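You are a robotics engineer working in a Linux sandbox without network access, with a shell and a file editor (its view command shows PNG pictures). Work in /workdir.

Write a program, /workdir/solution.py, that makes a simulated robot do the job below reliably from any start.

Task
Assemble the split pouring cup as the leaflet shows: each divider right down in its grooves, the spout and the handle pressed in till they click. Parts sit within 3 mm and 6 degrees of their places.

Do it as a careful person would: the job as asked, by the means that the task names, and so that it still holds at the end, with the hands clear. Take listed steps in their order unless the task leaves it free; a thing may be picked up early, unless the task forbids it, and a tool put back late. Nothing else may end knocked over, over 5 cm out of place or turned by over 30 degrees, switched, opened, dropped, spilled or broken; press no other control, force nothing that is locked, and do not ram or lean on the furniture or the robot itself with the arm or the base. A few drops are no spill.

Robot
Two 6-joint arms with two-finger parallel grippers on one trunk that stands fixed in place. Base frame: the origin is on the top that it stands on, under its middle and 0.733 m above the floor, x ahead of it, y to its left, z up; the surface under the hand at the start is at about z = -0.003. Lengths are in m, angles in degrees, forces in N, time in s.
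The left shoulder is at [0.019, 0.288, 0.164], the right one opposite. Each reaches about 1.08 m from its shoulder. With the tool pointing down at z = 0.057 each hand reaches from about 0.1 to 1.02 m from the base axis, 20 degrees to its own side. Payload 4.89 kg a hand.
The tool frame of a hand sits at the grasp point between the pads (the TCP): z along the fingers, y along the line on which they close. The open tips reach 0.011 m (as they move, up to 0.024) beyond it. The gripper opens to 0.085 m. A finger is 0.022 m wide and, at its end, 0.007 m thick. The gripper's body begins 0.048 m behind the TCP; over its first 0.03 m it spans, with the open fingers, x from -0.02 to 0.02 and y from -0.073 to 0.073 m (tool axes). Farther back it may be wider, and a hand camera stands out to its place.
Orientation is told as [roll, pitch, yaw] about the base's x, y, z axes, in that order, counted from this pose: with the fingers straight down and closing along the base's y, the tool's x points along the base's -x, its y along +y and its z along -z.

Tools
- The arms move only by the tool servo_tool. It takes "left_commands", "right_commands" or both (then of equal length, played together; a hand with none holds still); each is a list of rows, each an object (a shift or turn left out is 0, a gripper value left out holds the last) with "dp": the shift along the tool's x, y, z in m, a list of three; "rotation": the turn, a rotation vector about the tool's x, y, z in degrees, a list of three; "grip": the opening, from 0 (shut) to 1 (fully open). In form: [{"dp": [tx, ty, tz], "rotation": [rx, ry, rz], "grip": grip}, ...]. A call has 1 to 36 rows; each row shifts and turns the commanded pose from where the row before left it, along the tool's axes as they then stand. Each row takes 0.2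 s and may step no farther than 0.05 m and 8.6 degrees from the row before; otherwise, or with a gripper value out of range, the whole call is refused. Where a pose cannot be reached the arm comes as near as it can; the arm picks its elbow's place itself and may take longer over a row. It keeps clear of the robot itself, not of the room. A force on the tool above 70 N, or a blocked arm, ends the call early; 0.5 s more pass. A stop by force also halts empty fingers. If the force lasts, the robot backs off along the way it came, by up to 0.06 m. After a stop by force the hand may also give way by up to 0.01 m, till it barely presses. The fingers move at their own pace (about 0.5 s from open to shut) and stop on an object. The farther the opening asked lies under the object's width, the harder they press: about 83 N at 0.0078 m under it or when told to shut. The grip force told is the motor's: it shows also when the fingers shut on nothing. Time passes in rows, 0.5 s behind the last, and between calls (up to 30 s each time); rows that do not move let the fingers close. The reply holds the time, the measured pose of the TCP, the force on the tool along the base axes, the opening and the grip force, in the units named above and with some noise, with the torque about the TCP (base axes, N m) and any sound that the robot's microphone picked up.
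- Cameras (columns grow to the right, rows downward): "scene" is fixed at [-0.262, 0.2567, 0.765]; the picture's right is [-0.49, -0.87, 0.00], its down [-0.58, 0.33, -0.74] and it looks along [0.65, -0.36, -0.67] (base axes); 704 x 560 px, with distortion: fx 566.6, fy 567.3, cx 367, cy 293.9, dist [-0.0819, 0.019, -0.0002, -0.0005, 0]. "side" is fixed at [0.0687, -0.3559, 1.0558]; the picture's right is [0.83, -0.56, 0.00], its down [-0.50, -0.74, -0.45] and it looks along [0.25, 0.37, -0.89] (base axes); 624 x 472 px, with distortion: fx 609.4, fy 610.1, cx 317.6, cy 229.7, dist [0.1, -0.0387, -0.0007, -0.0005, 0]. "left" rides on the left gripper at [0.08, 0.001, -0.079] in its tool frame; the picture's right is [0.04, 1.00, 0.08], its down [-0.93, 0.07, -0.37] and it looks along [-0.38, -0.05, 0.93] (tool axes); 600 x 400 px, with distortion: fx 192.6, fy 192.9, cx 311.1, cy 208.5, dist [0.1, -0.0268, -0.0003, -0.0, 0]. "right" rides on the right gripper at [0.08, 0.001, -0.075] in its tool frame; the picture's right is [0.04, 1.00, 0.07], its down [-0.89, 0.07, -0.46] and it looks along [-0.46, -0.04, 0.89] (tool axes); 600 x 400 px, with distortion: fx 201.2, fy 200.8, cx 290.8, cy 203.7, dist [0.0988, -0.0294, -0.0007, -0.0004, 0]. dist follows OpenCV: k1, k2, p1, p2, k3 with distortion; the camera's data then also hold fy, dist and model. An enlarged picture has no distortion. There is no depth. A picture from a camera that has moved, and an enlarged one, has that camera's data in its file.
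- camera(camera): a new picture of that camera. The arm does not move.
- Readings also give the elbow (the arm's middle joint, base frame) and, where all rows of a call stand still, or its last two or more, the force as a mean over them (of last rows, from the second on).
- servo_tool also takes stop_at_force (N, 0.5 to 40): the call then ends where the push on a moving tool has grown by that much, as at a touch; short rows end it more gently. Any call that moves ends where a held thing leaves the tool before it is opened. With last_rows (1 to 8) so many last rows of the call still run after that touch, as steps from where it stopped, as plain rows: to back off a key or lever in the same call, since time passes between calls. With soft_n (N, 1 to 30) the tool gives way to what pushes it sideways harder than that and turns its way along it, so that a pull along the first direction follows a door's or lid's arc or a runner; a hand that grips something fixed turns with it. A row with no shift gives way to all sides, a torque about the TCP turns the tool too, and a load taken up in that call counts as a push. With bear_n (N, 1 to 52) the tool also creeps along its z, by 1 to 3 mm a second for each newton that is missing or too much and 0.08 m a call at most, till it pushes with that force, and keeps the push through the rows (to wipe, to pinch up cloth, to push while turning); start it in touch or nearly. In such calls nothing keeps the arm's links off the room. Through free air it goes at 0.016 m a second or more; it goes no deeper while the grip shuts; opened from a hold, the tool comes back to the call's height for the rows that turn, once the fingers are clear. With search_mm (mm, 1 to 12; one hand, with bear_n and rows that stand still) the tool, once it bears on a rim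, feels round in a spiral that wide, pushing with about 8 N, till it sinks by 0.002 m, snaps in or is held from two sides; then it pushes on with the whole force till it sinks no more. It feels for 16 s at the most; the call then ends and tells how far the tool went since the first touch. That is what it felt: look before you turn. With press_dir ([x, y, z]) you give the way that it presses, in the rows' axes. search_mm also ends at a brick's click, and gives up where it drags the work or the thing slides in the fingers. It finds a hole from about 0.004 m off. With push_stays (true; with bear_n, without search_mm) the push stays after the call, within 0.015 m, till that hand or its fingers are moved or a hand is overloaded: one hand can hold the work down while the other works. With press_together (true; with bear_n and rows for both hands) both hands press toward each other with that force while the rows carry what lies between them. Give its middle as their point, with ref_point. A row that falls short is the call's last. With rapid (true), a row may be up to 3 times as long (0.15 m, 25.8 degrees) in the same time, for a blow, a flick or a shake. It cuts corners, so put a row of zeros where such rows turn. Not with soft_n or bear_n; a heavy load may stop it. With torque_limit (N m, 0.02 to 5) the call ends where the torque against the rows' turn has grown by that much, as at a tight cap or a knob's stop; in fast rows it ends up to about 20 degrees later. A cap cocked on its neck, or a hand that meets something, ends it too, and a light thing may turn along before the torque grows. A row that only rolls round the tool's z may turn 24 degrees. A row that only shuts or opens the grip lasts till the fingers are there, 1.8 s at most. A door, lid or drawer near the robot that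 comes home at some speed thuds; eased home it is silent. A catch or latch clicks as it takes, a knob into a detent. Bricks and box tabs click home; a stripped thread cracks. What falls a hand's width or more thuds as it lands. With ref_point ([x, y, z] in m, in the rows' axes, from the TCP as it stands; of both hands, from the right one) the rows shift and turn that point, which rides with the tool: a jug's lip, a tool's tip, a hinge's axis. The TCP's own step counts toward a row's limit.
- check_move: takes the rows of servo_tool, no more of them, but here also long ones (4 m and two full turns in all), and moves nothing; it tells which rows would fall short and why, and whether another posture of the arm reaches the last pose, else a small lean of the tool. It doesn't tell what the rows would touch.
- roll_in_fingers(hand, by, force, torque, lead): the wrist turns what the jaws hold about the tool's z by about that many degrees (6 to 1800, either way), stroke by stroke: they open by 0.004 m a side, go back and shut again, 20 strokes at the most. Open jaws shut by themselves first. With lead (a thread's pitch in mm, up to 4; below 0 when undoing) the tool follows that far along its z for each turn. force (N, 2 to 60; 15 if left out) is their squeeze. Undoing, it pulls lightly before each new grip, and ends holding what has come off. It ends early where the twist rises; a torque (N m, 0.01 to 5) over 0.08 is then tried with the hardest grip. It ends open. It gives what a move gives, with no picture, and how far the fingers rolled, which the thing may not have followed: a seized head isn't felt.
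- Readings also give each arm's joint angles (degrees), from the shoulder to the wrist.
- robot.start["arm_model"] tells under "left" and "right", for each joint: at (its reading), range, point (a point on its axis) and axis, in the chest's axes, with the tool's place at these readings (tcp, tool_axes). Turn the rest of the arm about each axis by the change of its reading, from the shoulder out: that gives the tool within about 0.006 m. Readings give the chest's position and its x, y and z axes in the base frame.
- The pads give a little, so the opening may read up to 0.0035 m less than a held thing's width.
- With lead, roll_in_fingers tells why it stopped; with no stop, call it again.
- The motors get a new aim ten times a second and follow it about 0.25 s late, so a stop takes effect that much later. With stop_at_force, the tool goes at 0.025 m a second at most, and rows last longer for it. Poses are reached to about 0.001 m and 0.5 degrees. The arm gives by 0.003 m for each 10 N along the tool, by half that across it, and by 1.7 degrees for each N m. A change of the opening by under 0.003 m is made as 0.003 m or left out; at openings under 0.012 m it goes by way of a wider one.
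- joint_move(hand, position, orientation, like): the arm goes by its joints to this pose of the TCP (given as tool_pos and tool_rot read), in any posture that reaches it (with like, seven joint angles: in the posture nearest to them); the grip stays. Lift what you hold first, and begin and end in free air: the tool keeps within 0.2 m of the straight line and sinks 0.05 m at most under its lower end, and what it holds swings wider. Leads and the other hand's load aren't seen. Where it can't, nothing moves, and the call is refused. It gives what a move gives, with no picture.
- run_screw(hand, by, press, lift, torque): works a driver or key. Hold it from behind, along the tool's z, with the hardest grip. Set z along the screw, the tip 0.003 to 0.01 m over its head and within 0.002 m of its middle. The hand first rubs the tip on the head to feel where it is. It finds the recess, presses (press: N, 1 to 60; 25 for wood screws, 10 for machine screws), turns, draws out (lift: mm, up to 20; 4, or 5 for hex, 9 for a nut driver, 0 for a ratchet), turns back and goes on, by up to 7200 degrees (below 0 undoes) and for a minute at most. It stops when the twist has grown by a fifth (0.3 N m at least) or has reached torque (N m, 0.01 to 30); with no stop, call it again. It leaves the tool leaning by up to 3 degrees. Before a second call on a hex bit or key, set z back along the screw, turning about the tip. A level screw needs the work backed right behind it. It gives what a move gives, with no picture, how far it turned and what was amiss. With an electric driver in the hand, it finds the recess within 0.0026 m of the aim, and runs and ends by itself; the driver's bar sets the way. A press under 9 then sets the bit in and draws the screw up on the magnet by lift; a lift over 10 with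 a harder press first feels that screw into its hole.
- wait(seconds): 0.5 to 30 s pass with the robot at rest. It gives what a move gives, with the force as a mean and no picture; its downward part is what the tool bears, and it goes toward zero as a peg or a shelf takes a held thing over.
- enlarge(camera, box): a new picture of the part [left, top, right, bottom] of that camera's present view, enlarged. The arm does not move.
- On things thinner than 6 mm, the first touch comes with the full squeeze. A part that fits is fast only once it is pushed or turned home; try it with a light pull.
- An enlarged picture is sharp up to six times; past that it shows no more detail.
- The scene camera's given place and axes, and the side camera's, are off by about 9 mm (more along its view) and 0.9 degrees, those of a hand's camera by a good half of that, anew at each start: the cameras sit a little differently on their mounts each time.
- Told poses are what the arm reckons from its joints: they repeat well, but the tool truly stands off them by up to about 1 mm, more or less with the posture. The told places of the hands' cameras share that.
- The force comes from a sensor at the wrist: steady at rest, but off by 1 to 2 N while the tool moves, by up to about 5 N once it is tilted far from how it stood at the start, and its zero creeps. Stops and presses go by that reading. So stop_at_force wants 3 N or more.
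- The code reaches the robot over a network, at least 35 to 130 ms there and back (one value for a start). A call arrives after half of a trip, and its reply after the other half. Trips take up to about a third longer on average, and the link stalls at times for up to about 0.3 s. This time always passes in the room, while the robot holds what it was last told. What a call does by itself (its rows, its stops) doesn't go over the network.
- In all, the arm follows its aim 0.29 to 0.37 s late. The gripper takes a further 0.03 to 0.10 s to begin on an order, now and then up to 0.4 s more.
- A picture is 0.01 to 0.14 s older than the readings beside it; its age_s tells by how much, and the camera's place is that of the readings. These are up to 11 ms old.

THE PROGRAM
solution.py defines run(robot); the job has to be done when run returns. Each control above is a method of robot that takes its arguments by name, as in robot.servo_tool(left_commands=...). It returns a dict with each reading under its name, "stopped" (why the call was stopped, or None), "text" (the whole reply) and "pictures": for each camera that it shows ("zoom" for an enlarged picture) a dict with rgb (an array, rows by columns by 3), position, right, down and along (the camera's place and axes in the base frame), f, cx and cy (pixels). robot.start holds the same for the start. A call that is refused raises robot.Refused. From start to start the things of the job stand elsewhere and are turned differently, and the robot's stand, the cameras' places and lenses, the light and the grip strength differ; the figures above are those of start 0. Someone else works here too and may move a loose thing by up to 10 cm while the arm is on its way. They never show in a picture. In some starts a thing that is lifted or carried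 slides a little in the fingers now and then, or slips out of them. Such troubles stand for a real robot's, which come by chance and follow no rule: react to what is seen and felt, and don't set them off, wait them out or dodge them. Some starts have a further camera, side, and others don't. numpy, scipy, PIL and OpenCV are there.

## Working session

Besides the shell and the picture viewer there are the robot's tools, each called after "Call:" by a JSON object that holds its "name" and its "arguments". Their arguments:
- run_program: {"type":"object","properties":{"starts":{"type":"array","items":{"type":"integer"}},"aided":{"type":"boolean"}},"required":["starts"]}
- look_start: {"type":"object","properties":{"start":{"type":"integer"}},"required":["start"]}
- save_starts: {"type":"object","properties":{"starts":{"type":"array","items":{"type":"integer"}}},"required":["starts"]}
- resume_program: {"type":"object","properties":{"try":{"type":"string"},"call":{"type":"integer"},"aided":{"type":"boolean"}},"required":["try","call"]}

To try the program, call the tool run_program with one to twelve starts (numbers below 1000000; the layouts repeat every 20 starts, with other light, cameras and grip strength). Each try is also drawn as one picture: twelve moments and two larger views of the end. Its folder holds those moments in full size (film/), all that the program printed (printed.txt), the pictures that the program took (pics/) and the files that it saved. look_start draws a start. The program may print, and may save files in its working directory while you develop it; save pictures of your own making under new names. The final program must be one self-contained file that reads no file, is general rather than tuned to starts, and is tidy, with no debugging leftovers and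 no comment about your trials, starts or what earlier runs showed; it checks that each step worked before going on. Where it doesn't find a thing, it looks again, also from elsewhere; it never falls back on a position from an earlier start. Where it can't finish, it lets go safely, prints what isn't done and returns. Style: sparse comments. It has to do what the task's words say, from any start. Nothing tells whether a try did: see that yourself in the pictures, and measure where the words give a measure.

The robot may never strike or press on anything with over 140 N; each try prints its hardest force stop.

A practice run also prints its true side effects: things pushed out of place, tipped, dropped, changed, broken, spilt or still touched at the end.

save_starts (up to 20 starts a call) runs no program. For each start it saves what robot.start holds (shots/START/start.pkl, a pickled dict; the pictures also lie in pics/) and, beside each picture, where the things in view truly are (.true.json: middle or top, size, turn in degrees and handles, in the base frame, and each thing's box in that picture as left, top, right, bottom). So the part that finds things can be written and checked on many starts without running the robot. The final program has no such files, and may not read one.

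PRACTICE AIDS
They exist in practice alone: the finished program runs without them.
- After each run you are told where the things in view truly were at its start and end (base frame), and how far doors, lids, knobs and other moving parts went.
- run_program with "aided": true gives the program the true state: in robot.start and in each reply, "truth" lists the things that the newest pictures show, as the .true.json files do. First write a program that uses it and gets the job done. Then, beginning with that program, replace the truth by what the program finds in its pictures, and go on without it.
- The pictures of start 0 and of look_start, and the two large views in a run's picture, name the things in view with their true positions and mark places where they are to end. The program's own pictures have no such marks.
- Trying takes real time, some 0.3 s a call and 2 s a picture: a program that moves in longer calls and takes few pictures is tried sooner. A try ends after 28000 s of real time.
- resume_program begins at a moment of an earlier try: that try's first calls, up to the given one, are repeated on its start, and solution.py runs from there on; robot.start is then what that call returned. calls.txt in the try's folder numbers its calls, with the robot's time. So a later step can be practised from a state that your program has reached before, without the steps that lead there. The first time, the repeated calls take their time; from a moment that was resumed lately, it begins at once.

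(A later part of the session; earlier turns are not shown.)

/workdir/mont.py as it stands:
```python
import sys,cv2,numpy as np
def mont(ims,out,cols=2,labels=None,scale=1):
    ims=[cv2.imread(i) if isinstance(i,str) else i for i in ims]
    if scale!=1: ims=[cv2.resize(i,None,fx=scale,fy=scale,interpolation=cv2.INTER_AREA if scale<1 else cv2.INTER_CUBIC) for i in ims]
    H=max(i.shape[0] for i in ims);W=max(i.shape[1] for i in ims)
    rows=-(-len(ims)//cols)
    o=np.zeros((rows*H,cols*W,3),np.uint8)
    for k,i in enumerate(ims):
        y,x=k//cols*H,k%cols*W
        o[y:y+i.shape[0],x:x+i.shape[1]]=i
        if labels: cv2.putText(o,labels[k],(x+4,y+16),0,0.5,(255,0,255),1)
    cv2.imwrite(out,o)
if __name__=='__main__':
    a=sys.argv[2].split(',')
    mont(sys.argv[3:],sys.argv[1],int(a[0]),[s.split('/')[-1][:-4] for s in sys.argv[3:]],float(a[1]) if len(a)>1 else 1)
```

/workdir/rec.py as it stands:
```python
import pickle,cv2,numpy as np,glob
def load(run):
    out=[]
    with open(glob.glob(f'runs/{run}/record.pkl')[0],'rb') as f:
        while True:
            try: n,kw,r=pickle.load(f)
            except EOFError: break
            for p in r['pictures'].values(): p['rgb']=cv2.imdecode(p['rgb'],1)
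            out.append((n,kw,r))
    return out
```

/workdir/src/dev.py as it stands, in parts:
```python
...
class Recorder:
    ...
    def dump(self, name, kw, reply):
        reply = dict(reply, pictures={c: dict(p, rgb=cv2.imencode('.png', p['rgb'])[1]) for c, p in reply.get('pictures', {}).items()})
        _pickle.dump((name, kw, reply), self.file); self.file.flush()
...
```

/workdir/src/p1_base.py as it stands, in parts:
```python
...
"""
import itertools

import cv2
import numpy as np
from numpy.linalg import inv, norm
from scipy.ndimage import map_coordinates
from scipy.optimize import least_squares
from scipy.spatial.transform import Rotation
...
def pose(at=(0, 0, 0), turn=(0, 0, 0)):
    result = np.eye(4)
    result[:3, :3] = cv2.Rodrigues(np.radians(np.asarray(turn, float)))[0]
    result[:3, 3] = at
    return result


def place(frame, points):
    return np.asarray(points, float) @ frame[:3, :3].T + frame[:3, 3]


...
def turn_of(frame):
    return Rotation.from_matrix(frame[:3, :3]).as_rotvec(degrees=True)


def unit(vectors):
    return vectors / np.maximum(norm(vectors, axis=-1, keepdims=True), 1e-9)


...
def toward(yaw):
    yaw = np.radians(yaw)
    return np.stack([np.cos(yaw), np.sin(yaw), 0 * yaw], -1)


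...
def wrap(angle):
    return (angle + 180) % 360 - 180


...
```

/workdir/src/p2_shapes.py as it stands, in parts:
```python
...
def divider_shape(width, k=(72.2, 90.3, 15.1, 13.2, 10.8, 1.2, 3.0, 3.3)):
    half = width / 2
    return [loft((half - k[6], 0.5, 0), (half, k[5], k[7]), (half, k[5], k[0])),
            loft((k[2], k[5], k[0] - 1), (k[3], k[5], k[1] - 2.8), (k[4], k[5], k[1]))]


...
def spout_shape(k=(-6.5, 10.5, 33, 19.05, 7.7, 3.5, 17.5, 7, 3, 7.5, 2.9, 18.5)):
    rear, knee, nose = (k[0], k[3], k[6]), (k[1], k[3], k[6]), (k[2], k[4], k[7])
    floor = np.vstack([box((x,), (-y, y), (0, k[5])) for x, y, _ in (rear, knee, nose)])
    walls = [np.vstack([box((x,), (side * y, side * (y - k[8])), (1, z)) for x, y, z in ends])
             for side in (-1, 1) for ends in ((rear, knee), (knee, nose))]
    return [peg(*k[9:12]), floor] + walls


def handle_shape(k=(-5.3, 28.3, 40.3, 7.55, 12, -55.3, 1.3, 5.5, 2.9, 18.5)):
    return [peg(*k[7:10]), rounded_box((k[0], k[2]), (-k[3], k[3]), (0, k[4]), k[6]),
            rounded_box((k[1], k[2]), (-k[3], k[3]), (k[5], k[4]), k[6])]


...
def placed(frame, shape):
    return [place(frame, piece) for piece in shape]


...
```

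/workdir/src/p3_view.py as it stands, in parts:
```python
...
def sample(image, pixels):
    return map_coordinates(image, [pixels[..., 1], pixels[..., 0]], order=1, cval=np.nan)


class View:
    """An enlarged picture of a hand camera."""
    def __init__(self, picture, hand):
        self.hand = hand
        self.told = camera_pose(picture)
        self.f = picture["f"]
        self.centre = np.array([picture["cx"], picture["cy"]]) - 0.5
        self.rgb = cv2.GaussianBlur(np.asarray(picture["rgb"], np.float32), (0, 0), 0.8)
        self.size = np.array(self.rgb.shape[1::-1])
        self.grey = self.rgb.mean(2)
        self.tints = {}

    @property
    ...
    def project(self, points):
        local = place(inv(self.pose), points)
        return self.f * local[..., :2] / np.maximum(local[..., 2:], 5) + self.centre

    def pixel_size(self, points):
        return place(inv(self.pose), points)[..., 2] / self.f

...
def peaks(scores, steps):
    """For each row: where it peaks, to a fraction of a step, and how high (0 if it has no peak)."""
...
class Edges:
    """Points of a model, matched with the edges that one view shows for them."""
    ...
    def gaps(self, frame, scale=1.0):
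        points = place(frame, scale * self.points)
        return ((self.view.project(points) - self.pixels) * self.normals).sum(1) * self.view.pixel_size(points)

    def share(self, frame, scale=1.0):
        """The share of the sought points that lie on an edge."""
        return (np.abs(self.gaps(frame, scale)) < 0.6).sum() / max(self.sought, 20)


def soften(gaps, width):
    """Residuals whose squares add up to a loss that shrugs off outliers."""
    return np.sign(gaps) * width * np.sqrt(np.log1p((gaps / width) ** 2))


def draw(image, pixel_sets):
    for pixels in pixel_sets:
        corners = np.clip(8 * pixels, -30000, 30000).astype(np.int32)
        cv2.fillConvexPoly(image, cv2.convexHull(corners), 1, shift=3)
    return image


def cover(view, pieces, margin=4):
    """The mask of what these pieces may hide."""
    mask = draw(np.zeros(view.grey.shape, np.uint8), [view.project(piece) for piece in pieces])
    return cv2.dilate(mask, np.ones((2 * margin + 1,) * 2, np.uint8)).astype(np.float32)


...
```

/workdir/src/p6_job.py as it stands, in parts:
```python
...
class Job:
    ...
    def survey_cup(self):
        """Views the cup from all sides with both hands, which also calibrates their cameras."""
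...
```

View /workdir/v/a.png

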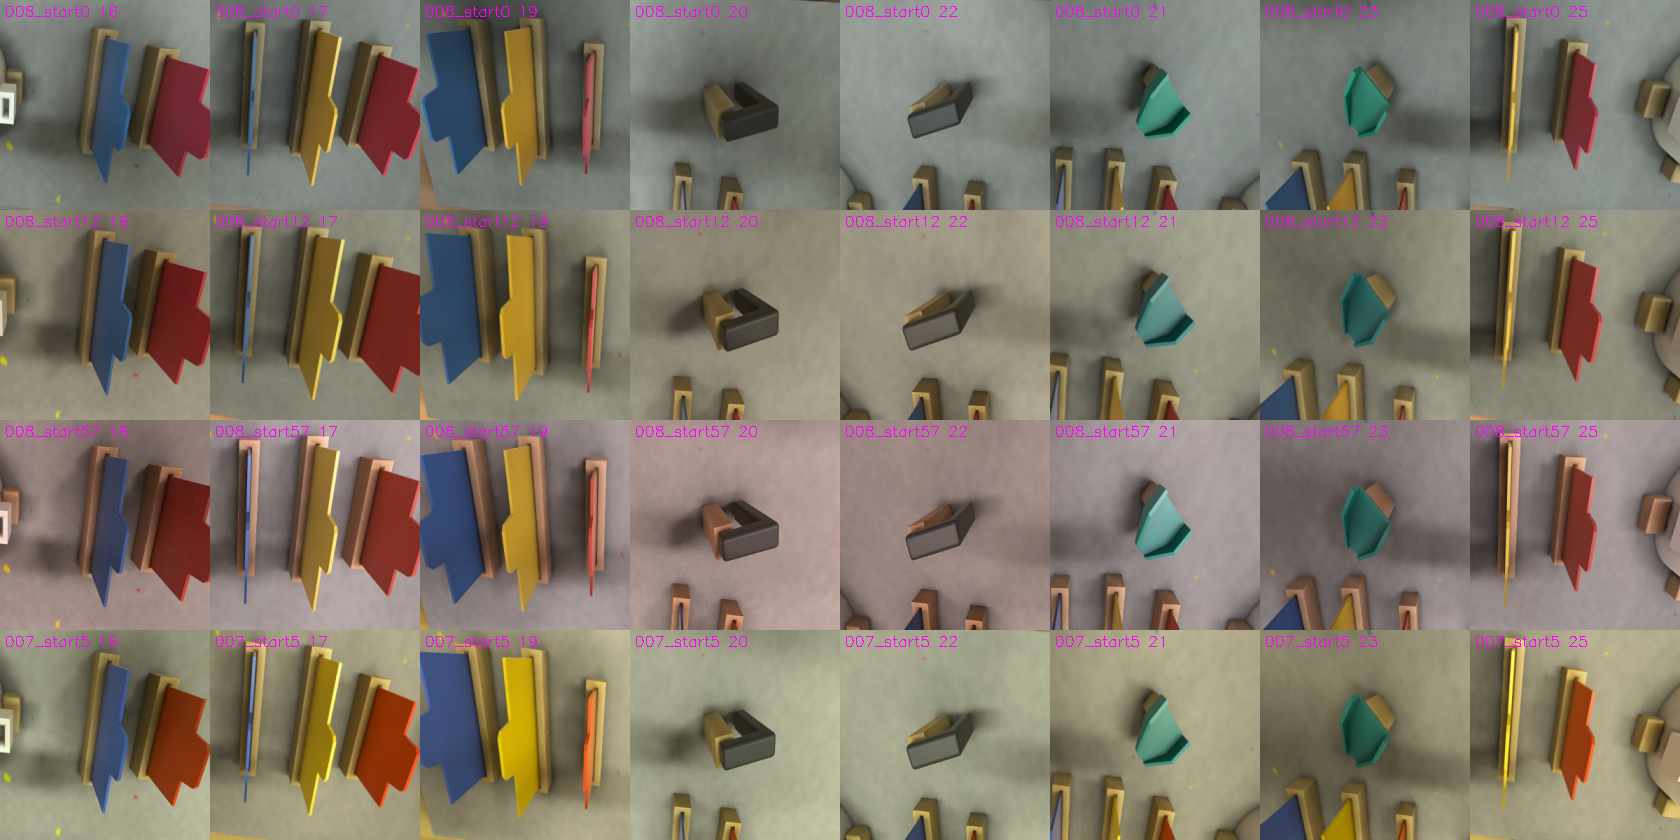

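```bash
cd /workdir && cat > off.py <<'E'
"""offline: replay a record through survey_cup, cache the calibration"""
import pickle,os,types
for f in ('p1_base','p2_shapes','p3_view','p4_parts','p5_robot','p6_job'):
    if os.path.exists(f'src/{f}.py'): exec(open(f'src/{f}.py').read())
from rec import load
from mont import mont
np.set_printoptions(precision=2, suppress=True, linewidth=200, legacy='1.25')
def log(*a): pass
class Replay:
    Refused=KeyError
    def __init__(s,R): s.R=R; s.i=0; s.start=R[0][2]
    def __getattr__(s,n):
        def call(**k):
            s.i+=1; assert s.R[s.i][0]==n,(s.i,n,s.R[s.i][0]); return s.R[s.i][2]
        return call
RUNS=['008_start0','008_start1','008_start3','008_start12','008_start16','008_start30','008_start57','007_start5','007_start18']
def get(run):
    R=load(run); c=f'runs/{run}/cal.pkl'
    if not os.path.exists(c):
        job=Job(Replay(R)); job.survey_cup()
        pickle.dump(dict(cup=job.cup,scale=job.scale,yaw=job.yaw,hands={h.name:dict(offset=h.offset,camera_error=h.camera_error,mount=h.mount,name=h.name,side=h.side) for h in job.hands}),open(c,'wb'))
    d=types.SimpleNamespace(**pickle.load(open(c,'rb')))
    d.hands={k:types.SimpleNamespace(**v) for k,v in d.hands.items()}
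    d.views=[View(r['pictures']['zoom'],d.hands[k['camera']]) for n,k,r in R if n=='enlarge']
    d.truth=R[0][2].get('truth')
    return d
E
cat > t2.py <<'E'
from off import *
for r in RUNS:
    d=get(r)
    if r==RUNS[0]:
        for t in d.truth: print({k:v for k,v in t.items() if k!='box'})
    ring=d.cup[:3,3]+np.vstack([k*toward(np.arange(0,360,5.)) for k in (80,90,100)])-76*Z
    for h in d.hands.values():
        o=[]
        for v in d.views[:16]:
            if v.hand is h:
                c=np.nanmedian([sample(v.rgb[...,i],v.project(ring)) for i in range(3)],1); o.append(f'{c[1]:3.0f} {c[0]/c[1]:.2f} {c[2]/c[1]:.2f}')
        print(r,h.name[0],' | '.join(o))
E
python3 t2.py
```

```text
{'name': 'wide divider', 'centre': [0.382, -0.267, 0.06], 'size': [0.002, 0.093, 0.089], 'yaw': -75.0, 'tilt': 1, 'foot_top_z': [0.015, 0.105]}
{'name': 'medium divider', 'centre': [0.285, 0.105, 0.06], 'size': [0.002, 0.087, 0.089], 'yaw': -75.0, 'tilt': 1, 'foot_top_z': [0.015, 0.105]}
{'name': 'medium divider', 'centre': [0.399, -0.331, 0.06], 'size': [0.002, 0.087, 0.089], 'yaw': -75.0, 'tilt': 1, 'foot_top_z': [0.015, 0.105]}
{'name': 'narrow divider', 'centre': [0.365, -0.204, 0.06], 'size': [0.002, 0.067, 0.089], 'yaw': -75.0, 'tilt': 2, 'foot_top_z': [0.015, 0.105]}
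{'name': 'narrow divider', 'centre': [0.268, 0.169, 0.06], 'size': [0.002, 0.067, 0.089], 'yaw': -75.0, 'tilt': 2, 'foot_top_z': [0.015, 0.105]}
{'name': 'cup spout', 'centre': [0.274, -0.264, 0.048], 'size': [0.038, 0.039, 0.036], 'yaw': -115.0, 'tilt': 1, 'foot_top_z': [0.03, 0.066]}
{'name': 'cup handle', 'centre': [0.16, 0.119, 0.052], 'size': [0.015, 0.045, 0.067], 'yaw': -150.0, 'tilt': 3, 'foot_top_z': [0.017, 0.086]}
{'name': 'split cup leaflet', 'centre': [0.549, 0.01, 0.129], 'size': [0.42, 0.193, 0.265], 'yaw': -75.0, 'tilt': 0, 'foot_top_z': [-0.003, 0.262]}
{'name': 'split pouring cup', 'centre': [0.325, -0.048, 0.049], 'size': [0.1, 0.13, 0.075], 'yaw': -165.0, 'tilt': 0, 'foot_top_z': [0.012, 0.087]}
008_start0 l 128 0.95 0.95 | 145 0.95 0.96 | 119 0.96 0.93 | 114 0.96 0.91 | 112 0.96 0.92 | 138 0.96 0.94 | 148 0.95 0.95 | 139 0.95 0.96
008_start0 r 135 0.95 0.96 | 142 0.96 0.96 | 135 0.95 0.95 | 127 0.96 0.93 | 127 0.96 0.94 | 127 0.95 0.95 | 120 0.96 0.95 | 142 0.95 0.96
008_start1 l 144 1.02 0.94 | 153 1.03 0.95 | 126 1.03 0.95 | 120 1.03 0.92 | 125 1.04 0.90 | 154 1.03 0.95 | 133 1.02 0.95 | 160 1.02 0.94
008_start1 r 126 1.01 0.96 | 140 1.01 0.96 | 126 1.02 0.93 | 132 1.02 0.93 | 128 1.03 0.93 | 153 1.01 0.96 | 143 1.01 0.96 | 157 1.01 0.96
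008_start3 l 160 1.00 0.90 | 178 0.99 0.89 | 160 1.00 0.89 | 144 1.02 0.88 | 157 1.00 0.88 | 161 1.00 0.89 | 171 0.99 0.89 | 170 0.99 0.90
008_start3 r 168 0.98 0.92 | 158 0.98 0.92 | 148 0.98 0.91 | 143 1.01 0.89 | 133 1.00 0.90 | 165 0.98 0.92 | 167 0.98 0.91 | 180 0.98 0.92
008_start12 l 149 1.04 0.86 | 138 1.05 0.87 | 123 1.05 0.85 | 115 1.08 0.83 | 128 1.06 0.82 | 144 1.04 0.86 | 128 1.04 0.85 | 140 1.04 0.86
008_start12 r 137 1.01 0.87 | 132 1.01 0.88 | 121 1.01 0.86 |  96 1.07 0.85 | 105 1.05 0.84 | 132 1.00 0.87 | 129 1.01 0.87 | 140 1.01 0.88
008_start16 l 128 1.02 1.02 | 147 1.02 1.03 | 131 1.03 1.01 | 109 1.03 0.99 | 128 1.03 1.01 | 148 1.02 1.03 | 150 1.02 1.02 | 154 1.02 1.03
008_start16 r 141 1.04 1.00 | 154 1.03 1.00 | 141 1.04 1.00 | 111 1.05 0.97 | 143 1.04 0.97 | 150 1.03 1.01 | 143 1.04 0.98 | 158 1.04 1.01
008_start30 l 164 1.02 0.92 | 189 1.02 0.91 | 153 1.03 0.92 | 139 1.05 0.89 | 143 1.04 0.91 | 164 1.03 0.92 | 171 1.03 0.92 | 171 1.02 0.91
008_start30 r 155 1.03 0.92 | 180 1.03 0.93 | 152 1.03 0.93 | 119 1.07 0.88 | 128 1.07 0.90 | 176 1.02 0.93 | 162 1.03 0.93 | 177 1.03 0.93
008_start57 l 129 1.15 0.95 | 134 1.15 0.96 | 115 1.15 0.95 | 111 1.16 0.94 | 122 1.15 0.94 | 131 1.16 0.94 | 127 1.15 0.95 | 139 1.15 0.95
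008_start57 r 152 1.08 0.99 | 150 1.07 1.00 | 126 1.08 0.99 | 124 1.10 0.95 | 126 1.10 0.97 | 159 1.09 1.00 | 141 1.08 0.99 | 161 1.08 0.99
007_start5 l 159 0.99 0.84 | 163 0.99 0.85 | 150 1.00 0.84 | 143 1.01 0.81 | 136 1.00 0.83 | 159 0.99 0.84 | 170 0.99 0.84 | 165 1.00 0.84
007_start5 r 147 1.04 0.82 | 155 1.04 0.82 | 156 1.04 0.81 | 113 1.11 0.77 | 117 1.07 0.78 | 160 1.04 0.81 | 143 1.05 0.81 | 159 1.04 0.82
007_start18 l 159 0.96 0.98 | 151 0.96 0.99 | 144 0.96 0.98 | 119 0.98 0.94 | 137 0.96 0.97 | 163 0.95 0.98 | 162 0.96 0.97 | 175 0.96 0.98
007_start18 r 147 0.98 0.97 | 145 0.98 0.98 | 138 0.98 0.97 |  84 1.00 0.92 | 107 1.00 0.94 | 151 0.99 0.95 | 147 0.98 0.97 | 157 0.98 0.98
```

```bash
cd /workdir && cat >> off.py <<'E'
SH={'wide divider':divider_shape(94.3),'medium divider':divider_shape(87.4),'narrow divider':divider_shape(67.4),'cup spout':spout_shape(),'cup handle':handle_shape()}
def true_pose(t,scale,byaw):
    sh=np.vstack(SH[t['name']])*scale; mid=(sh.min(0)+sh.max(0))/2
    yaw=t['yaw']+90
    want={'cup spout':-40,'cup handle':105}.get(t['name'],0)+byaw
    if abs(wrap(yaw-want))>90: yaw+=180
    return pose(1000*np.array(t['centre']),yaw*Z)@pose(-mid)
def set_white(d):
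    ring=d.cup[:3,3]+np.vstack([k*toward(np.arange(0,360,5.)) for k in (90,110)])-76*Z
    for h in d.hands.values():
        h.white=np.nanmedian(np.hstack([[sample(v.rgb[...,i],v.project(ring)) for i in range(3)] for v in d.views[:12] if v.hand is h]),1)
E
cat > t2.py <<'E'
from off import *
ims=[]
col={'wide divider':(0,200,255),'medium divider':(255,80,0),'narrow divider':(0,0,255),'cup spout':(0,200,0),'cup handle':(255,0,255)}
for r in RUNS:
    d=get(r); set_white(d); im=np.full((330,540,3),255,np.uint8)
    def plot(px,c):
        hsv=cv2.cvtColor(px[None].astype(np.float32),cv2.COLOR_RGB2HSV)[0]
        im[(319-hsv[:,1]*300).astype(int).clip(0,329),(((hsv[:,0]+60)%360)*1.5).astype(int).clip(0,539)]=c
    todo=[]
    for v in d.views[16:]:
        w=v.rgb/v.hand.white; allm=np.zeros(v.grey.shape,np.uint8); ms=[]
        for t in d.truth:
            if t['name'] in SH:
                m=cover(v,placed(true_pose(t,d.scale,d.yaw),[p*d.scale for p in SH[t['name']]]),0).astype(np.uint8); allm+=cv2.dilate(m,np.ones((15,15),np.uint8))
                sh=SH[t['name']]
                sh=[np.maximum(p,(-99,-99,25)) for p in sh] if 'div' in t['name'] else sh[1:] if 'spout' in t['name'] else sh[1:2]
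                ms.append((t['name'],cv2.erode(cover(v,placed(true_pose(t,d.scale,d.yaw),[p*d.scale for p in sh]),0).astype(np.uint8),np.ones((9,9),np.uint8))))
        plot(w[allm==0][::20],(170,170,170))
        for n,m in ms:
            px=w[(m>0)&(allm==1)][::10]
            if len(px): todo.append((px,col[n]))
    for a in todo: plot(*a)
    for h in range(-60,300,30): cv2.putText(im,str(h),(int((h+60)*1.5),329),0,0.35,(0,0,0)); im[::4,int((h+60)*1.5)]=0
    for s in (0.2,0.4,0.6,0.8): im[int(319-s*300),::4]=0
    ims.append(im)
mont(ims,'v/a.png',3,RUNS)
E
python3 t2.py
```

```text
(no output)
```

View /workdir/v/a.png

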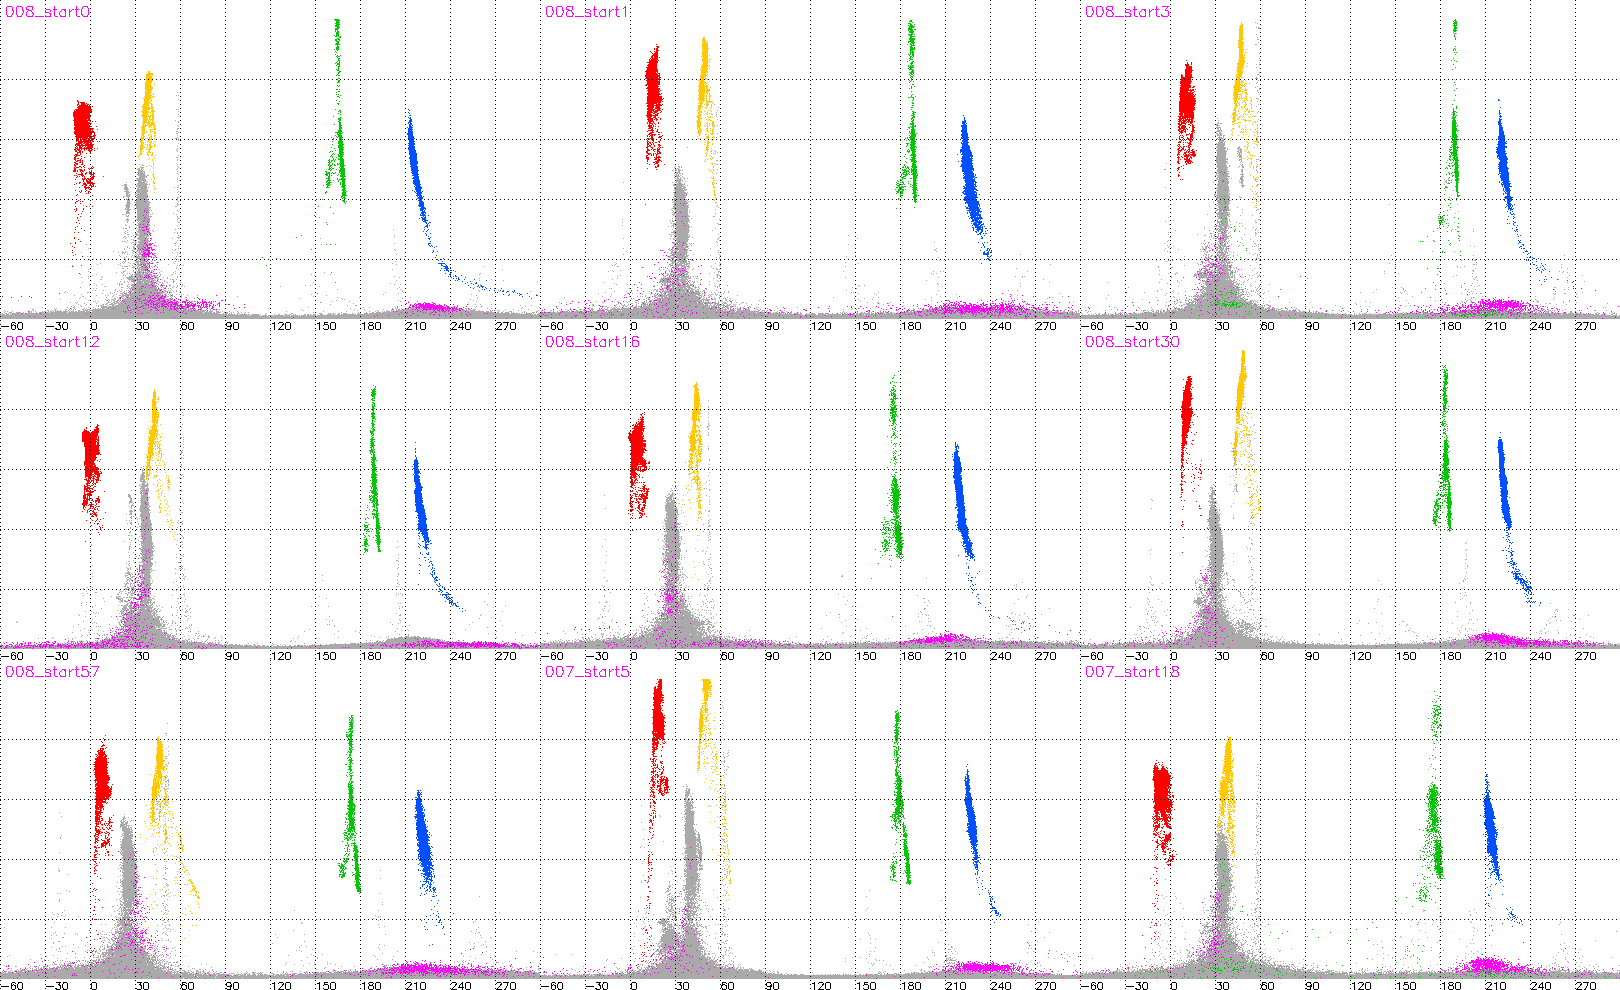

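```bash
cd /workdir && cat > src/p4_parts.py <<'E'
# ---------------------------------------------------------------- seeing the parts

def ramp(values, zero, one):
    return np.clip((values - zero) / (one - zero), 0, 1)


def likeness(view, kind):
    """How much each pixel looks like this kind of part, from 0 to 1."""
    if kind.name not in view.tints:
        hue, saturation, value = view.hsv
        if kind.hues is None:
            tint = ramp(value, 0.75, 0.4) * ramp(saturation, 0.4, 0.2)
        else:
            off = np.abs(wrap(hue - np.mean(kind.hues))) - np.ptp(kind.hues) / 2
            tint = ramp(off, 3, -3) * ramp(saturation, kind.paleness, kind.paleness + 0.25)
        view.tints[kind.name] = tint.astype(np.float32)
    return view.tints[kind.name]


def spot_parts(views, kind, grid):
    """The lumps of grid points that look like this kind from two or more views and like bare board from none."""
    votes, bare = np.zeros(grid.shape[:3]), np.zeros(grid.shape[:3])
    for view in views:
        _, saturation, value = view.hsv
        things = ((saturation > 0.2) | (value < 0.55)).astype(np.uint8)
        labels = cv2.connectedComponents(things)[1]
        surroundings = np.isin(labels, np.concatenate([labels[0], labels[-1], labels[:, 0], labels[:, -1]]))
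        like = (likeness(view, kind) > 0.5) & ~surroundings & (view.hidden == 0)
        clear = (cv2.dilate(things, np.ones((7, 7), np.uint8)) == 0) & (view.hidden == 0)
        pixels = view.project(grid)
        votes += sample(like.astype(np.float32), pixels) > 0
        bare += sample(clear.astype(np.float32), pixels) > 0
    lumps, count = label(votes - bare >= 2)
    lumps = [grid[lumps == i] for i in range(1, count + 1)]
    return sorted((lump for lump in lumps if len(lump) > 30), key=len, reverse=True)


def match_roughly(views, kind, guesses):
    """The poses near the guesses whose silhouettes cover the most of the part's colour, best first."""
    worths = []
    for view in views:
        like = likeness(view, kind)
        worth = (like - (1 - like) * (0.3 + 0.7 * ramp(view.hsv[1], 0.3, 0.15))) * (1 - view.hidden)
        worths.append(cv2.resize(worth, None, fx=1 / 3, fy=1 / 3, interpolation=cv2.INTER_AREA))
    corners, cuts = np.vstack(kind.shape), np.cumsum([len(piece) for piece in kind.shape])[:-1]

    def cost(x, frame):
        points, total = place(frame @ kind.nudge(x), corners), 0
        for view, worth in zip(views, worths):
            mask = draw(np.zeros(worth.shape, np.uint8), np.split((view.project(points) - 1) / 3, cuts))
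            total -= worth[mask > 0].sum()
        return total

    def improve(frame, step, tries):
        simplex = np.vstack([np.zeros(6), step * np.diag([1, 1, 1, 2, 2, 2])])
        best = minimize(cost, np.zeros(6), (frame,), "Nelder-Mead",
                        options={"initial_simplex": simplex, "maxfev": tries, "xatol": 0.3, "fatol": 5})
        return best.fun, frame @ kind.nudge(best.x)

    for step, tries, keep in ((8, 100, 3), (-5, 250, 2), (3, 200, 2)):
        ranked = sorted((improve(frame, step, tries) for frame in guesses), key=lambda result: result[0])
        guesses = [frame for _, frame in ranked[:keep]]
    return guesses


def match_part(view, kind, frame, reach):
    points, ways = [], []
    for piece in kind.shape:
        hull = piece[cv2.convexHull(view.project(place(frame, piece)).astype(np.float32), returnPoints=False)[:, 0]]
        for a, b in zip(hull, np.roll(hull, -1, 0)):
            count = int(norm(b - a) / 1.5)
            points += [a + (b - a) * (i + 0.5) / count for i in range(count)]
            ways += [unit(b - a)] * count
    points = np.array(points)
    pixels = view.project(place(frame, points))
    normals = unit((view.project(place(frame, points + 0.1 * np.array(ways))) - pixels)[:, ::-1] * (1, -1))
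    seen = sample(cover(view, placed(frame, kind.shape), 0), pixels + 2.5 * normals) < 0.5
    seen &= sample(view.hidden, pixels) == 0
    points, pixels, normals = points[seen], pixels[seen], normals[seen]
    reach = max(reach / view.pixel_size(place(frame, kind.middle)), 1.5)
    steps = np.arange(-reach - 3.5, reach + 3.51, 0.5)
    line = pixels[:, None] + steps[:, None] * normals[:, None]
    colours = np.stack([sample(view.rgb[..., i], line) for i in range(3)], -1)
    like = sample(likeness(view, kind), line)
    change = norm(colours[:, 7:-5] - colours[:, 5:-7], axis=-1)
    offsets, strength = peaks(change * ramp(like[:, :-12] - like[:, 12:], 0, 0.4), steps[6:-6])
    return Edges(view, points, pixels + offsets[:, None] * normals, normals, strength > 1.5)


def fit_part(views, kind, frame, reaches=(3, 1.5, 1)):
    """Moves the part onto its outlines: (pose, the share of them met in each view)."""
    for reach in reaches:
        matches = [match_part(view, kind, frame, reach) for view in views]

        def residuals(x):
            return np.concatenate([soften(m.gaps(frame @ kind.nudge(x)), reach / 4) for m in matches] + [0.05 * x])

        frame = frame @ kind.nudge(least_squares(residuals, np.zeros(6), max_nfev=20).x)
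    return frame, np.array([m.share(frame) for m in matches])


def locate_part(views, kind, guesses):
    fits = [fit_part(views, kind, frame) for frame in match_roughly(views, kind, guesses)]
    return max(fits, key=lambda fit: fit[1].mean())


E
python3 - <<'E'
import re
p='/workdir/src/p1_base.py'; s=open(p).read()
s=s.replace("import itertools\n","import itertools\nfrom functools import cached_property\n").replace("import map_coordinates","import label, map_coordinates").replace("import least_squares","import least_squares, minimize")
open(p,'w').write(s)
p='/workdir/src/p3_view.py'; s=open(p).read()
s=s.replace("""        self.tints = {}
""","""        self.hidden = np.zeros_like(self.grey)
        self.tints = {}

    @cached_property
    def hsv(self):
        \"\"\"Hue, saturation and value, with the grey board as the white of value 1.\"\"\"
        return cv2.split(cv2.cvtColor((self.rgb / self.hand.white).astype(np.float32), cv2.COLOR_RGB2HSV))
""")
open(p,'w').write(s)
E
cat >> off.py <<'E'
class K:
    def __init__(s,name,scale):
        s.name=name; s.shape=[p*scale for p in SH[name]]; a=np.vstack(s.shape); s.middle=(a.min(0)+a.max(0))/2
        s.hues,s.paleness={'wide divider':((28,75),0.42),'medium divider':((200,270),0.08),'narrow divider':((-35,26),0.38),'cup spout':((120,199),0.08),'cup handle':(None,0)}[name]
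    def nudge(s,x): return pose(s.middle+x[:3],x[3:])@pose(-s.middle)
E
cat > t3.py <<'E'
from off import *
import time
for r in RUNS:
    d=get(r); set_white(d); B=pose(d.cup[:3,3],d.yaw*Z); t0=time.time()
    grid=place(B,np.stack(np.meshgrid(np.arange(-190,130,4.),np.arange(-420,420,4.),np.arange(-76*d.scale+1,20,4.),indexing='ij'),-1))
    V=d.views[12:16]
    for v in V: v.hidden=cover(v,[place(B,np.vstack([54*toward(np.arange(0,360,20))+z*Z for z in(0,-76)]))])
    o=[]
    for n in SH:
        L=spot_parts(V,K(n,d.scale),grid)
        o.append(n[:6]+' '+' '.join(f'{len(l)}@{place(inv(B),l.mean(0)).round().astype(int).tolist()}'.replace(' ','') for l in L[:3]))
    print(r,round(time.time()-t0,1),' | '.join(o))
E
python3 t3.py
```

```text
008_start0 1.0 wide d 2433@[2,-230,-30] 65@[-7,-210,13] | medium 2073@[1,-301,-30] 1234@[3,157,-22] 102@[-8,-265,14] | narrow 1389@[1,-162,-22] 1065@[1,226,-23] | cup sp 1584@[-106,-195,-42] | cup ha 509@[-118,213,-35] 493@[3,-251,-24] 344@[2,-185,-42]
008_start1 0.8 wide d 1239@[2,-238,-27] | medium 1425@[1,163,-22] 526@[4,-306,-23] | narrow 1607@[0,237,-25] 731@[2,-169,-24] | cup sp 1679@[-111,-204,-41] | cup ha 594@[-124,222,-38] 85@[9,-262,-11] 39@[-106,-216,-74]
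008_start3 0.8 wide d 1159@[3,-223,-26] | medium 1616@[0,156,-18] 634@[5,-287,-18] | narrow 1420@[0,222,-21] 504@[4,-158,-23] | cup sp 1404@[-107,-186,-37] | cup ha 368@[-117,207,-46] 73@[10,-247,-16]
008_start12 0.8 wide d 1070@[1,-237,-26] | medium 649@[2,171,-17] 507@[4,-305,-18] | narrow 902@[2,237,-25] | cup sp 1628@[-113,-205,-40] 50@[-103,-210,12] | cup ha 336@[-123,222,-48] 85@[8,-263,-10] 68@[31,190,-53]
008_start16 0.8 wide d 2276@[3,-227,-29] 53@[-6,-207,15] | medium 2020@[3,-296,-29] 1498@[0,156,-19] 75@[-3,-261,16] | narrow 1354@[3,-159,-21] 1297@[0,222,-22] | cup sp 1288@[-104,-192,-39] | cup ha 585@[-116,209,-34] 280@[15,-247,-22] 70@[7,-288,-54]
008_start30 0.8 wide d 1187@[1,-231,-27] | medium 1911@[2,164,-24] 795@[4,-297,-18] | narrow 1776@[1,235,-26] 128@[-4,-163,-24] 104@[24,-163,-25] | cup sp 1530@[-109,-199,-39] | cup ha 676@[-120,216,-35]
008_start57 0.8 wide d 786@[1,-238,-27] | medium 2054@[2,168,-22] 274@[-2,-307,-24] | narrow 1760@[2,239,-28] 32@[-4,218,15] | cup sp 1763@[-112,-205,-43] | cup ha 359@[-122,222,-50] 35@[-99,-200,-72] 33@[30,-315,-74]
007_start5 0.8 wide d 1263@[2,-232,-30] 31@[-28,231,-54] | medium 1878@[2,162,-20] 184@[10,-298,-18] | narrow 1692@[2,231,-25] 460@[2,-165,-21] | cup sp 1399@[-109,-198,-40] | cup ha 387@[-119,217,-42] 43@[17,-300,-59] 31@[23,178,-72]
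007_start18 0.8 wide d 834@[0,-231,-24] | medium 371@[2,163,-21] 358@[3,-297,-19] | narrow 349@[3,231,-16] | cup sp 1404@[-112,-194,-40] | cup ha 472@[-118,215,-38] 42@[0,-300,-61] 36@[17,-296,-51]
```

```bash
cd /workdir && cat >> off.py <<'E'
def overlay(v,k,f,reach=1,crop=None):
    im=np.ascontiguousarray(v.rgb[...,::-1].clip(0,255).astype(np.uint8)); im[v.hidden>0]=im[v.hidden>0]//2+np.array([40,0,40],np.uint8)
    for p in k.shape:
        cv2.polylines(im,[cv2.convexHull((v.project(place(f,p))*8).astype(np.int32))],True,(255,255,255),1,cv2.LINE_AA,3)
    m=match_part(v,k,f,reach)
    for p,g in zip(m.pixels,m.gaps(f)): cv2.circle(im,tuple((p*8).astype(int)),10,(0,255,0) if abs(g)<0.6 else (0,0,255),-1,cv2.LINE_AA,3)
    if crop:
        c=v.project(place(f,k.middle)); im=cv2.getRectSubPix(im,(crop,crop),tuple(map(float,c)))
    return im
CL=[('medium divider',1,(16,18)),('wide divider',-1,(17,19)),('cup handle',1,(20,22)),('cup spout',-1,(21,23)),('narrow divider',1,(24,26)),('narrow divider',-1,(25,27))]
E
cat > t3.py <<'E'
from off import *
import time
from multiprocessing import Pool
def one(r):
    d=get(r); set_white(d); B=pose(d.cup[:3,3],d.yaw*Z); out=[];ims=[];F=[]
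    for n,side,idx in CL:
        t=max([t for t in d.truth if t['name']==n],key=lambda t:t['centre'][1]*side); k=K(n,d.scale); V=[d.views[i] for i in idx]
        T=true_pose(t,d.scale,d.yaw); c=place(T,k.middle)+(4,-4,3); t0=time.time()
        G=[pose(c,(d.yaw+a+10)*Z)@pose(-k.middle) for a in (range(0,180,30) if 'div' in n else range(0,360,45))]
        f,sh=locate_part(V,k,G)
        if 'div' in n and f[:3,0]@T[:3,0]<0: f=f@pose(turn=180*Z)
        e=inv(T)@f; F.append(f)
        out.append(f'{r} {n[:6]} {time.time()-t0:.1f}s {sh} d{(place(e,k.middle)-k.middle).round(1)} r{turn_of(e).round(1)}')
        ims+=[overlay(v,k,f,crop=260 if 'cup' in n else 390) for v in V]
    return out,ims,F
if __name__=='__main__':
    res=Pool(4).map(one,RUNS)
    pickle.dump([r[2] for r in res],open('fits.pkl','wb'))
    for i in range(6):
        for r in res: print(r[0][i])
    mont([cv2.resize(i,(390,390)) for r in (res[0],res[6]) for i in r[1][:8]],'v/a.png',4)
E
nproc; python3 t3.py
```

```text
2
008_start0 medium 0.6s [0.51 0.67] d[0.1 0.2 0.2] r[ 1.  -0.  -0.7]
008_start1 medium 0.7s [0.5  0.65] d[-0.7 -0.1  0.3] r[0.9 0.2 0. ]
008_start3 medium 0.8s [0.5  0.65] d[-0.4  0.1  0.4] r[ 0.8 -0.2 -0.4]
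008_start12 medium 0.7s [0.65 0.66] d[-0.1  0.2 -0.6] r[-1.2 -0.2 -0.1]
008_start16 medium 0.6s [0.65 0.67] d[ 0.8  0.6 -0.5] r[ 1.  -0.2 -0.6]
008_start30 medium 0.5s [0.64 0.65] d[-0.1 -0.4 -0.5] r[-1.5 -0.2  0.5]
008_start57 medium 0.6s [0.51 0.66] d[ 0.8  0.1 -1. ] r[ 1.6 -0.1  0.6]
007_start5 medium 0.6s [0.63 0.66] d[-0.1  0.1 -0.7] r[ 1.4 -0.2  0.4]
007_start18 medium 0.6s [0.65 0.66] d[ 0.5 -0.3 -0.4] r[1.3 0.1 0.1]
008_start0 wide d 0.8s [0.5  0.65] d[-0.2 -0.1  0.2] r[ 1.5  0.1 -0.7]
008_start1 wide d 0.7s [0.58 0.65] d[-1.  -0.3  0.3] r[1.2 0.1 0.2]
008_start3 wide d 0.8s [0.5  0.56] d[-0.1  1.  -0.9] r[ 4.6 -1.2  0.3]
008_start12 wide d 0.7s [0.64 0.51] d[-0.3  0.3  0.2] r[ 0.1 -0.  -0.3]
008_start16 wide d 0.7s [0.49 0.65] d[ 0.  -0.3 -0.3] r[ 1.5  0.  -0.9]
008_start30 wide d 0.6s [0.62 0.63] d[ 0.3 -0.5  0.4] r[-1.4 -0.1  0.5]
008_start57 wide d 0.7s [0.53 0.57] d[ 1.2 -0.5 -3.5] r[ 2.6 -0.1  1.1]
007_start5 wide d 0.8s [0.67 0.57] d[0.3 1.8 0.1] r[ 4.2 -0.2 -0.8]
007_start18 wide d 0.5s [0.61 0.64] d[ 0.2 -0.1 -0.5] r[ 1.3 -0.1  0.1]
008_start0 cup ha 0.7s [0.63 0.52] d[-1.1 -0.3  0.6] r[-0.5  3.5 -1.3]
008_start1 cup ha 1.0s [0.67 0.57] d[-0.8  1.   0.3] r[-0.1  3.4 -0.7]
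008_start3 cup ha 0.9s [0.65 0.43] d[-1.5  0.1  0.1] r[-0.3  2.9 -0.7]
008_start12 cup ha 1.0s [0.6  0.76] d[-0.3  0.1 -1.4] r[-0.2  3.4  0.2]
008_start16 cup ha 0.8s [0.67 0.56] d[-0.4 -0.2  0.5] r[-0.5  3.3 -1.1]
008_start30 cup ha 0.8s [0.71 0.79] d[-1.4 -0.2 -1.3] r[-0.3  3.6  0.7]
008_start57 cup ha 0.8s [0.32 0.39] d[ -1.6  -0.6 -27. ] r[-3.9 16.8 -4.5]
007_start5 cup ha 0.8s [0.71 0.76] d[-0.4 -0.  -2. ] r[-0.1  3.5  0.6]
007_start18 cup ha 0.3s [0.7  0.77] d[-0.4 -0.6 -1.3] r[0.2 3.2 0.1]
008_start0 cup sp 1.3s [0.77 0.75] d[0.7 0.5 0.7] r[ 0.3  2.5 -0.8]
008_start1 cup sp 0.6s [0.91 0.88] d[0.1 0.1 0.6] r[-1.1  2.   0.3]
008_start3 cup sp 1.2s [0.93 0.95] d[-0.7  0.   0.7] r[  2.    0.4 179.3]
008_start12 cup sp 1.4s [0.96 0.75] d[-0.3 -0.9  1.4] r[-0.9  2.2  0.2]
008_start16 cup sp 0.9s [0.87 0.78] d[0.4 0.5 0.4] r[-0.3  2.5 -0.8]
008_start30 cup sp 0.9s [0.93 0.86] d[ 0.5 -0.5  1. ] r[-0.9  1.5  0.7]
008_start57 cup sp 0.9s [0.88 0.76] d[ 0.6  0.5 -0.3] r[0.6 0.4 0.7]
007_start5 cup sp 0.9s [0.78 0.69] d[ 0.2 -0.5 -0.2] r[-1.3  0.5  0.4]
007_start18 cup sp 0.4s [0.87 0.98] d[0.1 0.4 0.3] r[   0.7    0.2 -179.9]
008_start0 narrow 0.7s [0.49 0.67] d[ 0.2 -0.4  0.1] r[ 1.6 -0.  -0.8]
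008_start1 narrow 0.3s [0.5  0.66] d[-0.2  0.5  0.6] r[1.5 0.1 0. ]
008_start3 narrow 0.7s [0.5  0.67] d[-0.6 -0.1 -0.1] r[ 0.9 -0.1 -0.4]
008_start12 narrow 0.7s [0.68 0.55] d[ 0.1  0.4 -0.6] r[ 1.2 -0.2 -0.1]
008_start16 narrow 0.7s [0.53 0.66] d[0.1 0.1 0. ] r[ 1.7 -0.3 -0.7]
008_start30 narrow 0.7s [0.65 0.67] d[ 0.7 -0.1 -0.1] r[-1.8 -0.5  0.6]
008_start57 narrow 0.7s [0.71 0.69] d[ 1.   0.5 -0.7] r[ 2.1 -0.2  0.6]
007_start5 narrow 0.7s [0.65 0.63] d[-0.3  0.1 -0.5] r[ 1.4 -0.3  0.4]
007_start18 narrow 0.3s [0.65 0.63] d[ 0.6 -0.4 -0.6] r[1.5 0.2 0.2]
008_start0 narrow 0.8s [0.52 0.65] d[ 0.9 -1.4 -0.2] r[ 0.3 -0.5  1.1]
008_start1 narrow 0.3s [0.58 0.67] d[-0.4  0.2  0.2] r[1.3 0.  0.2]
008_start3 narrow 0.8s [0.5  0.69] d[ 0.2 -1.3  0.5] r[ 0.3 -0.8  0.4]
008_start12 narrow 0.7s [0.57 0.6 ] d[-0.4 -0.4 -0. ] r[-0.9  0.4 -0.1]
008_start16 narrow 0.7s [0.61 0.6 ] d[-0.2  0.  -0.1] r[ 0.9 -0.  -0.9]
008_start30 narrow 0.6s [0.67 0.63] d[0.2 0.1 0.2] r[-1.3 -0.2  0.5]
008_start57 narrow 0.6s [0.72 0.64] d[ 0.7  0.1 -0.8] r[ 1.8 -0.4  0.8]
007_start5 narrow 0.4s [0.73 0.32] d[ 1.3  1.3 -0.6] r[ 4.3 -1.6 -0.6]
007_start18 narrow 0.3s [0.66 0.64] d[ 0.5  0.  -0.5] r[ 1.4 -0.4 -0. ]
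```

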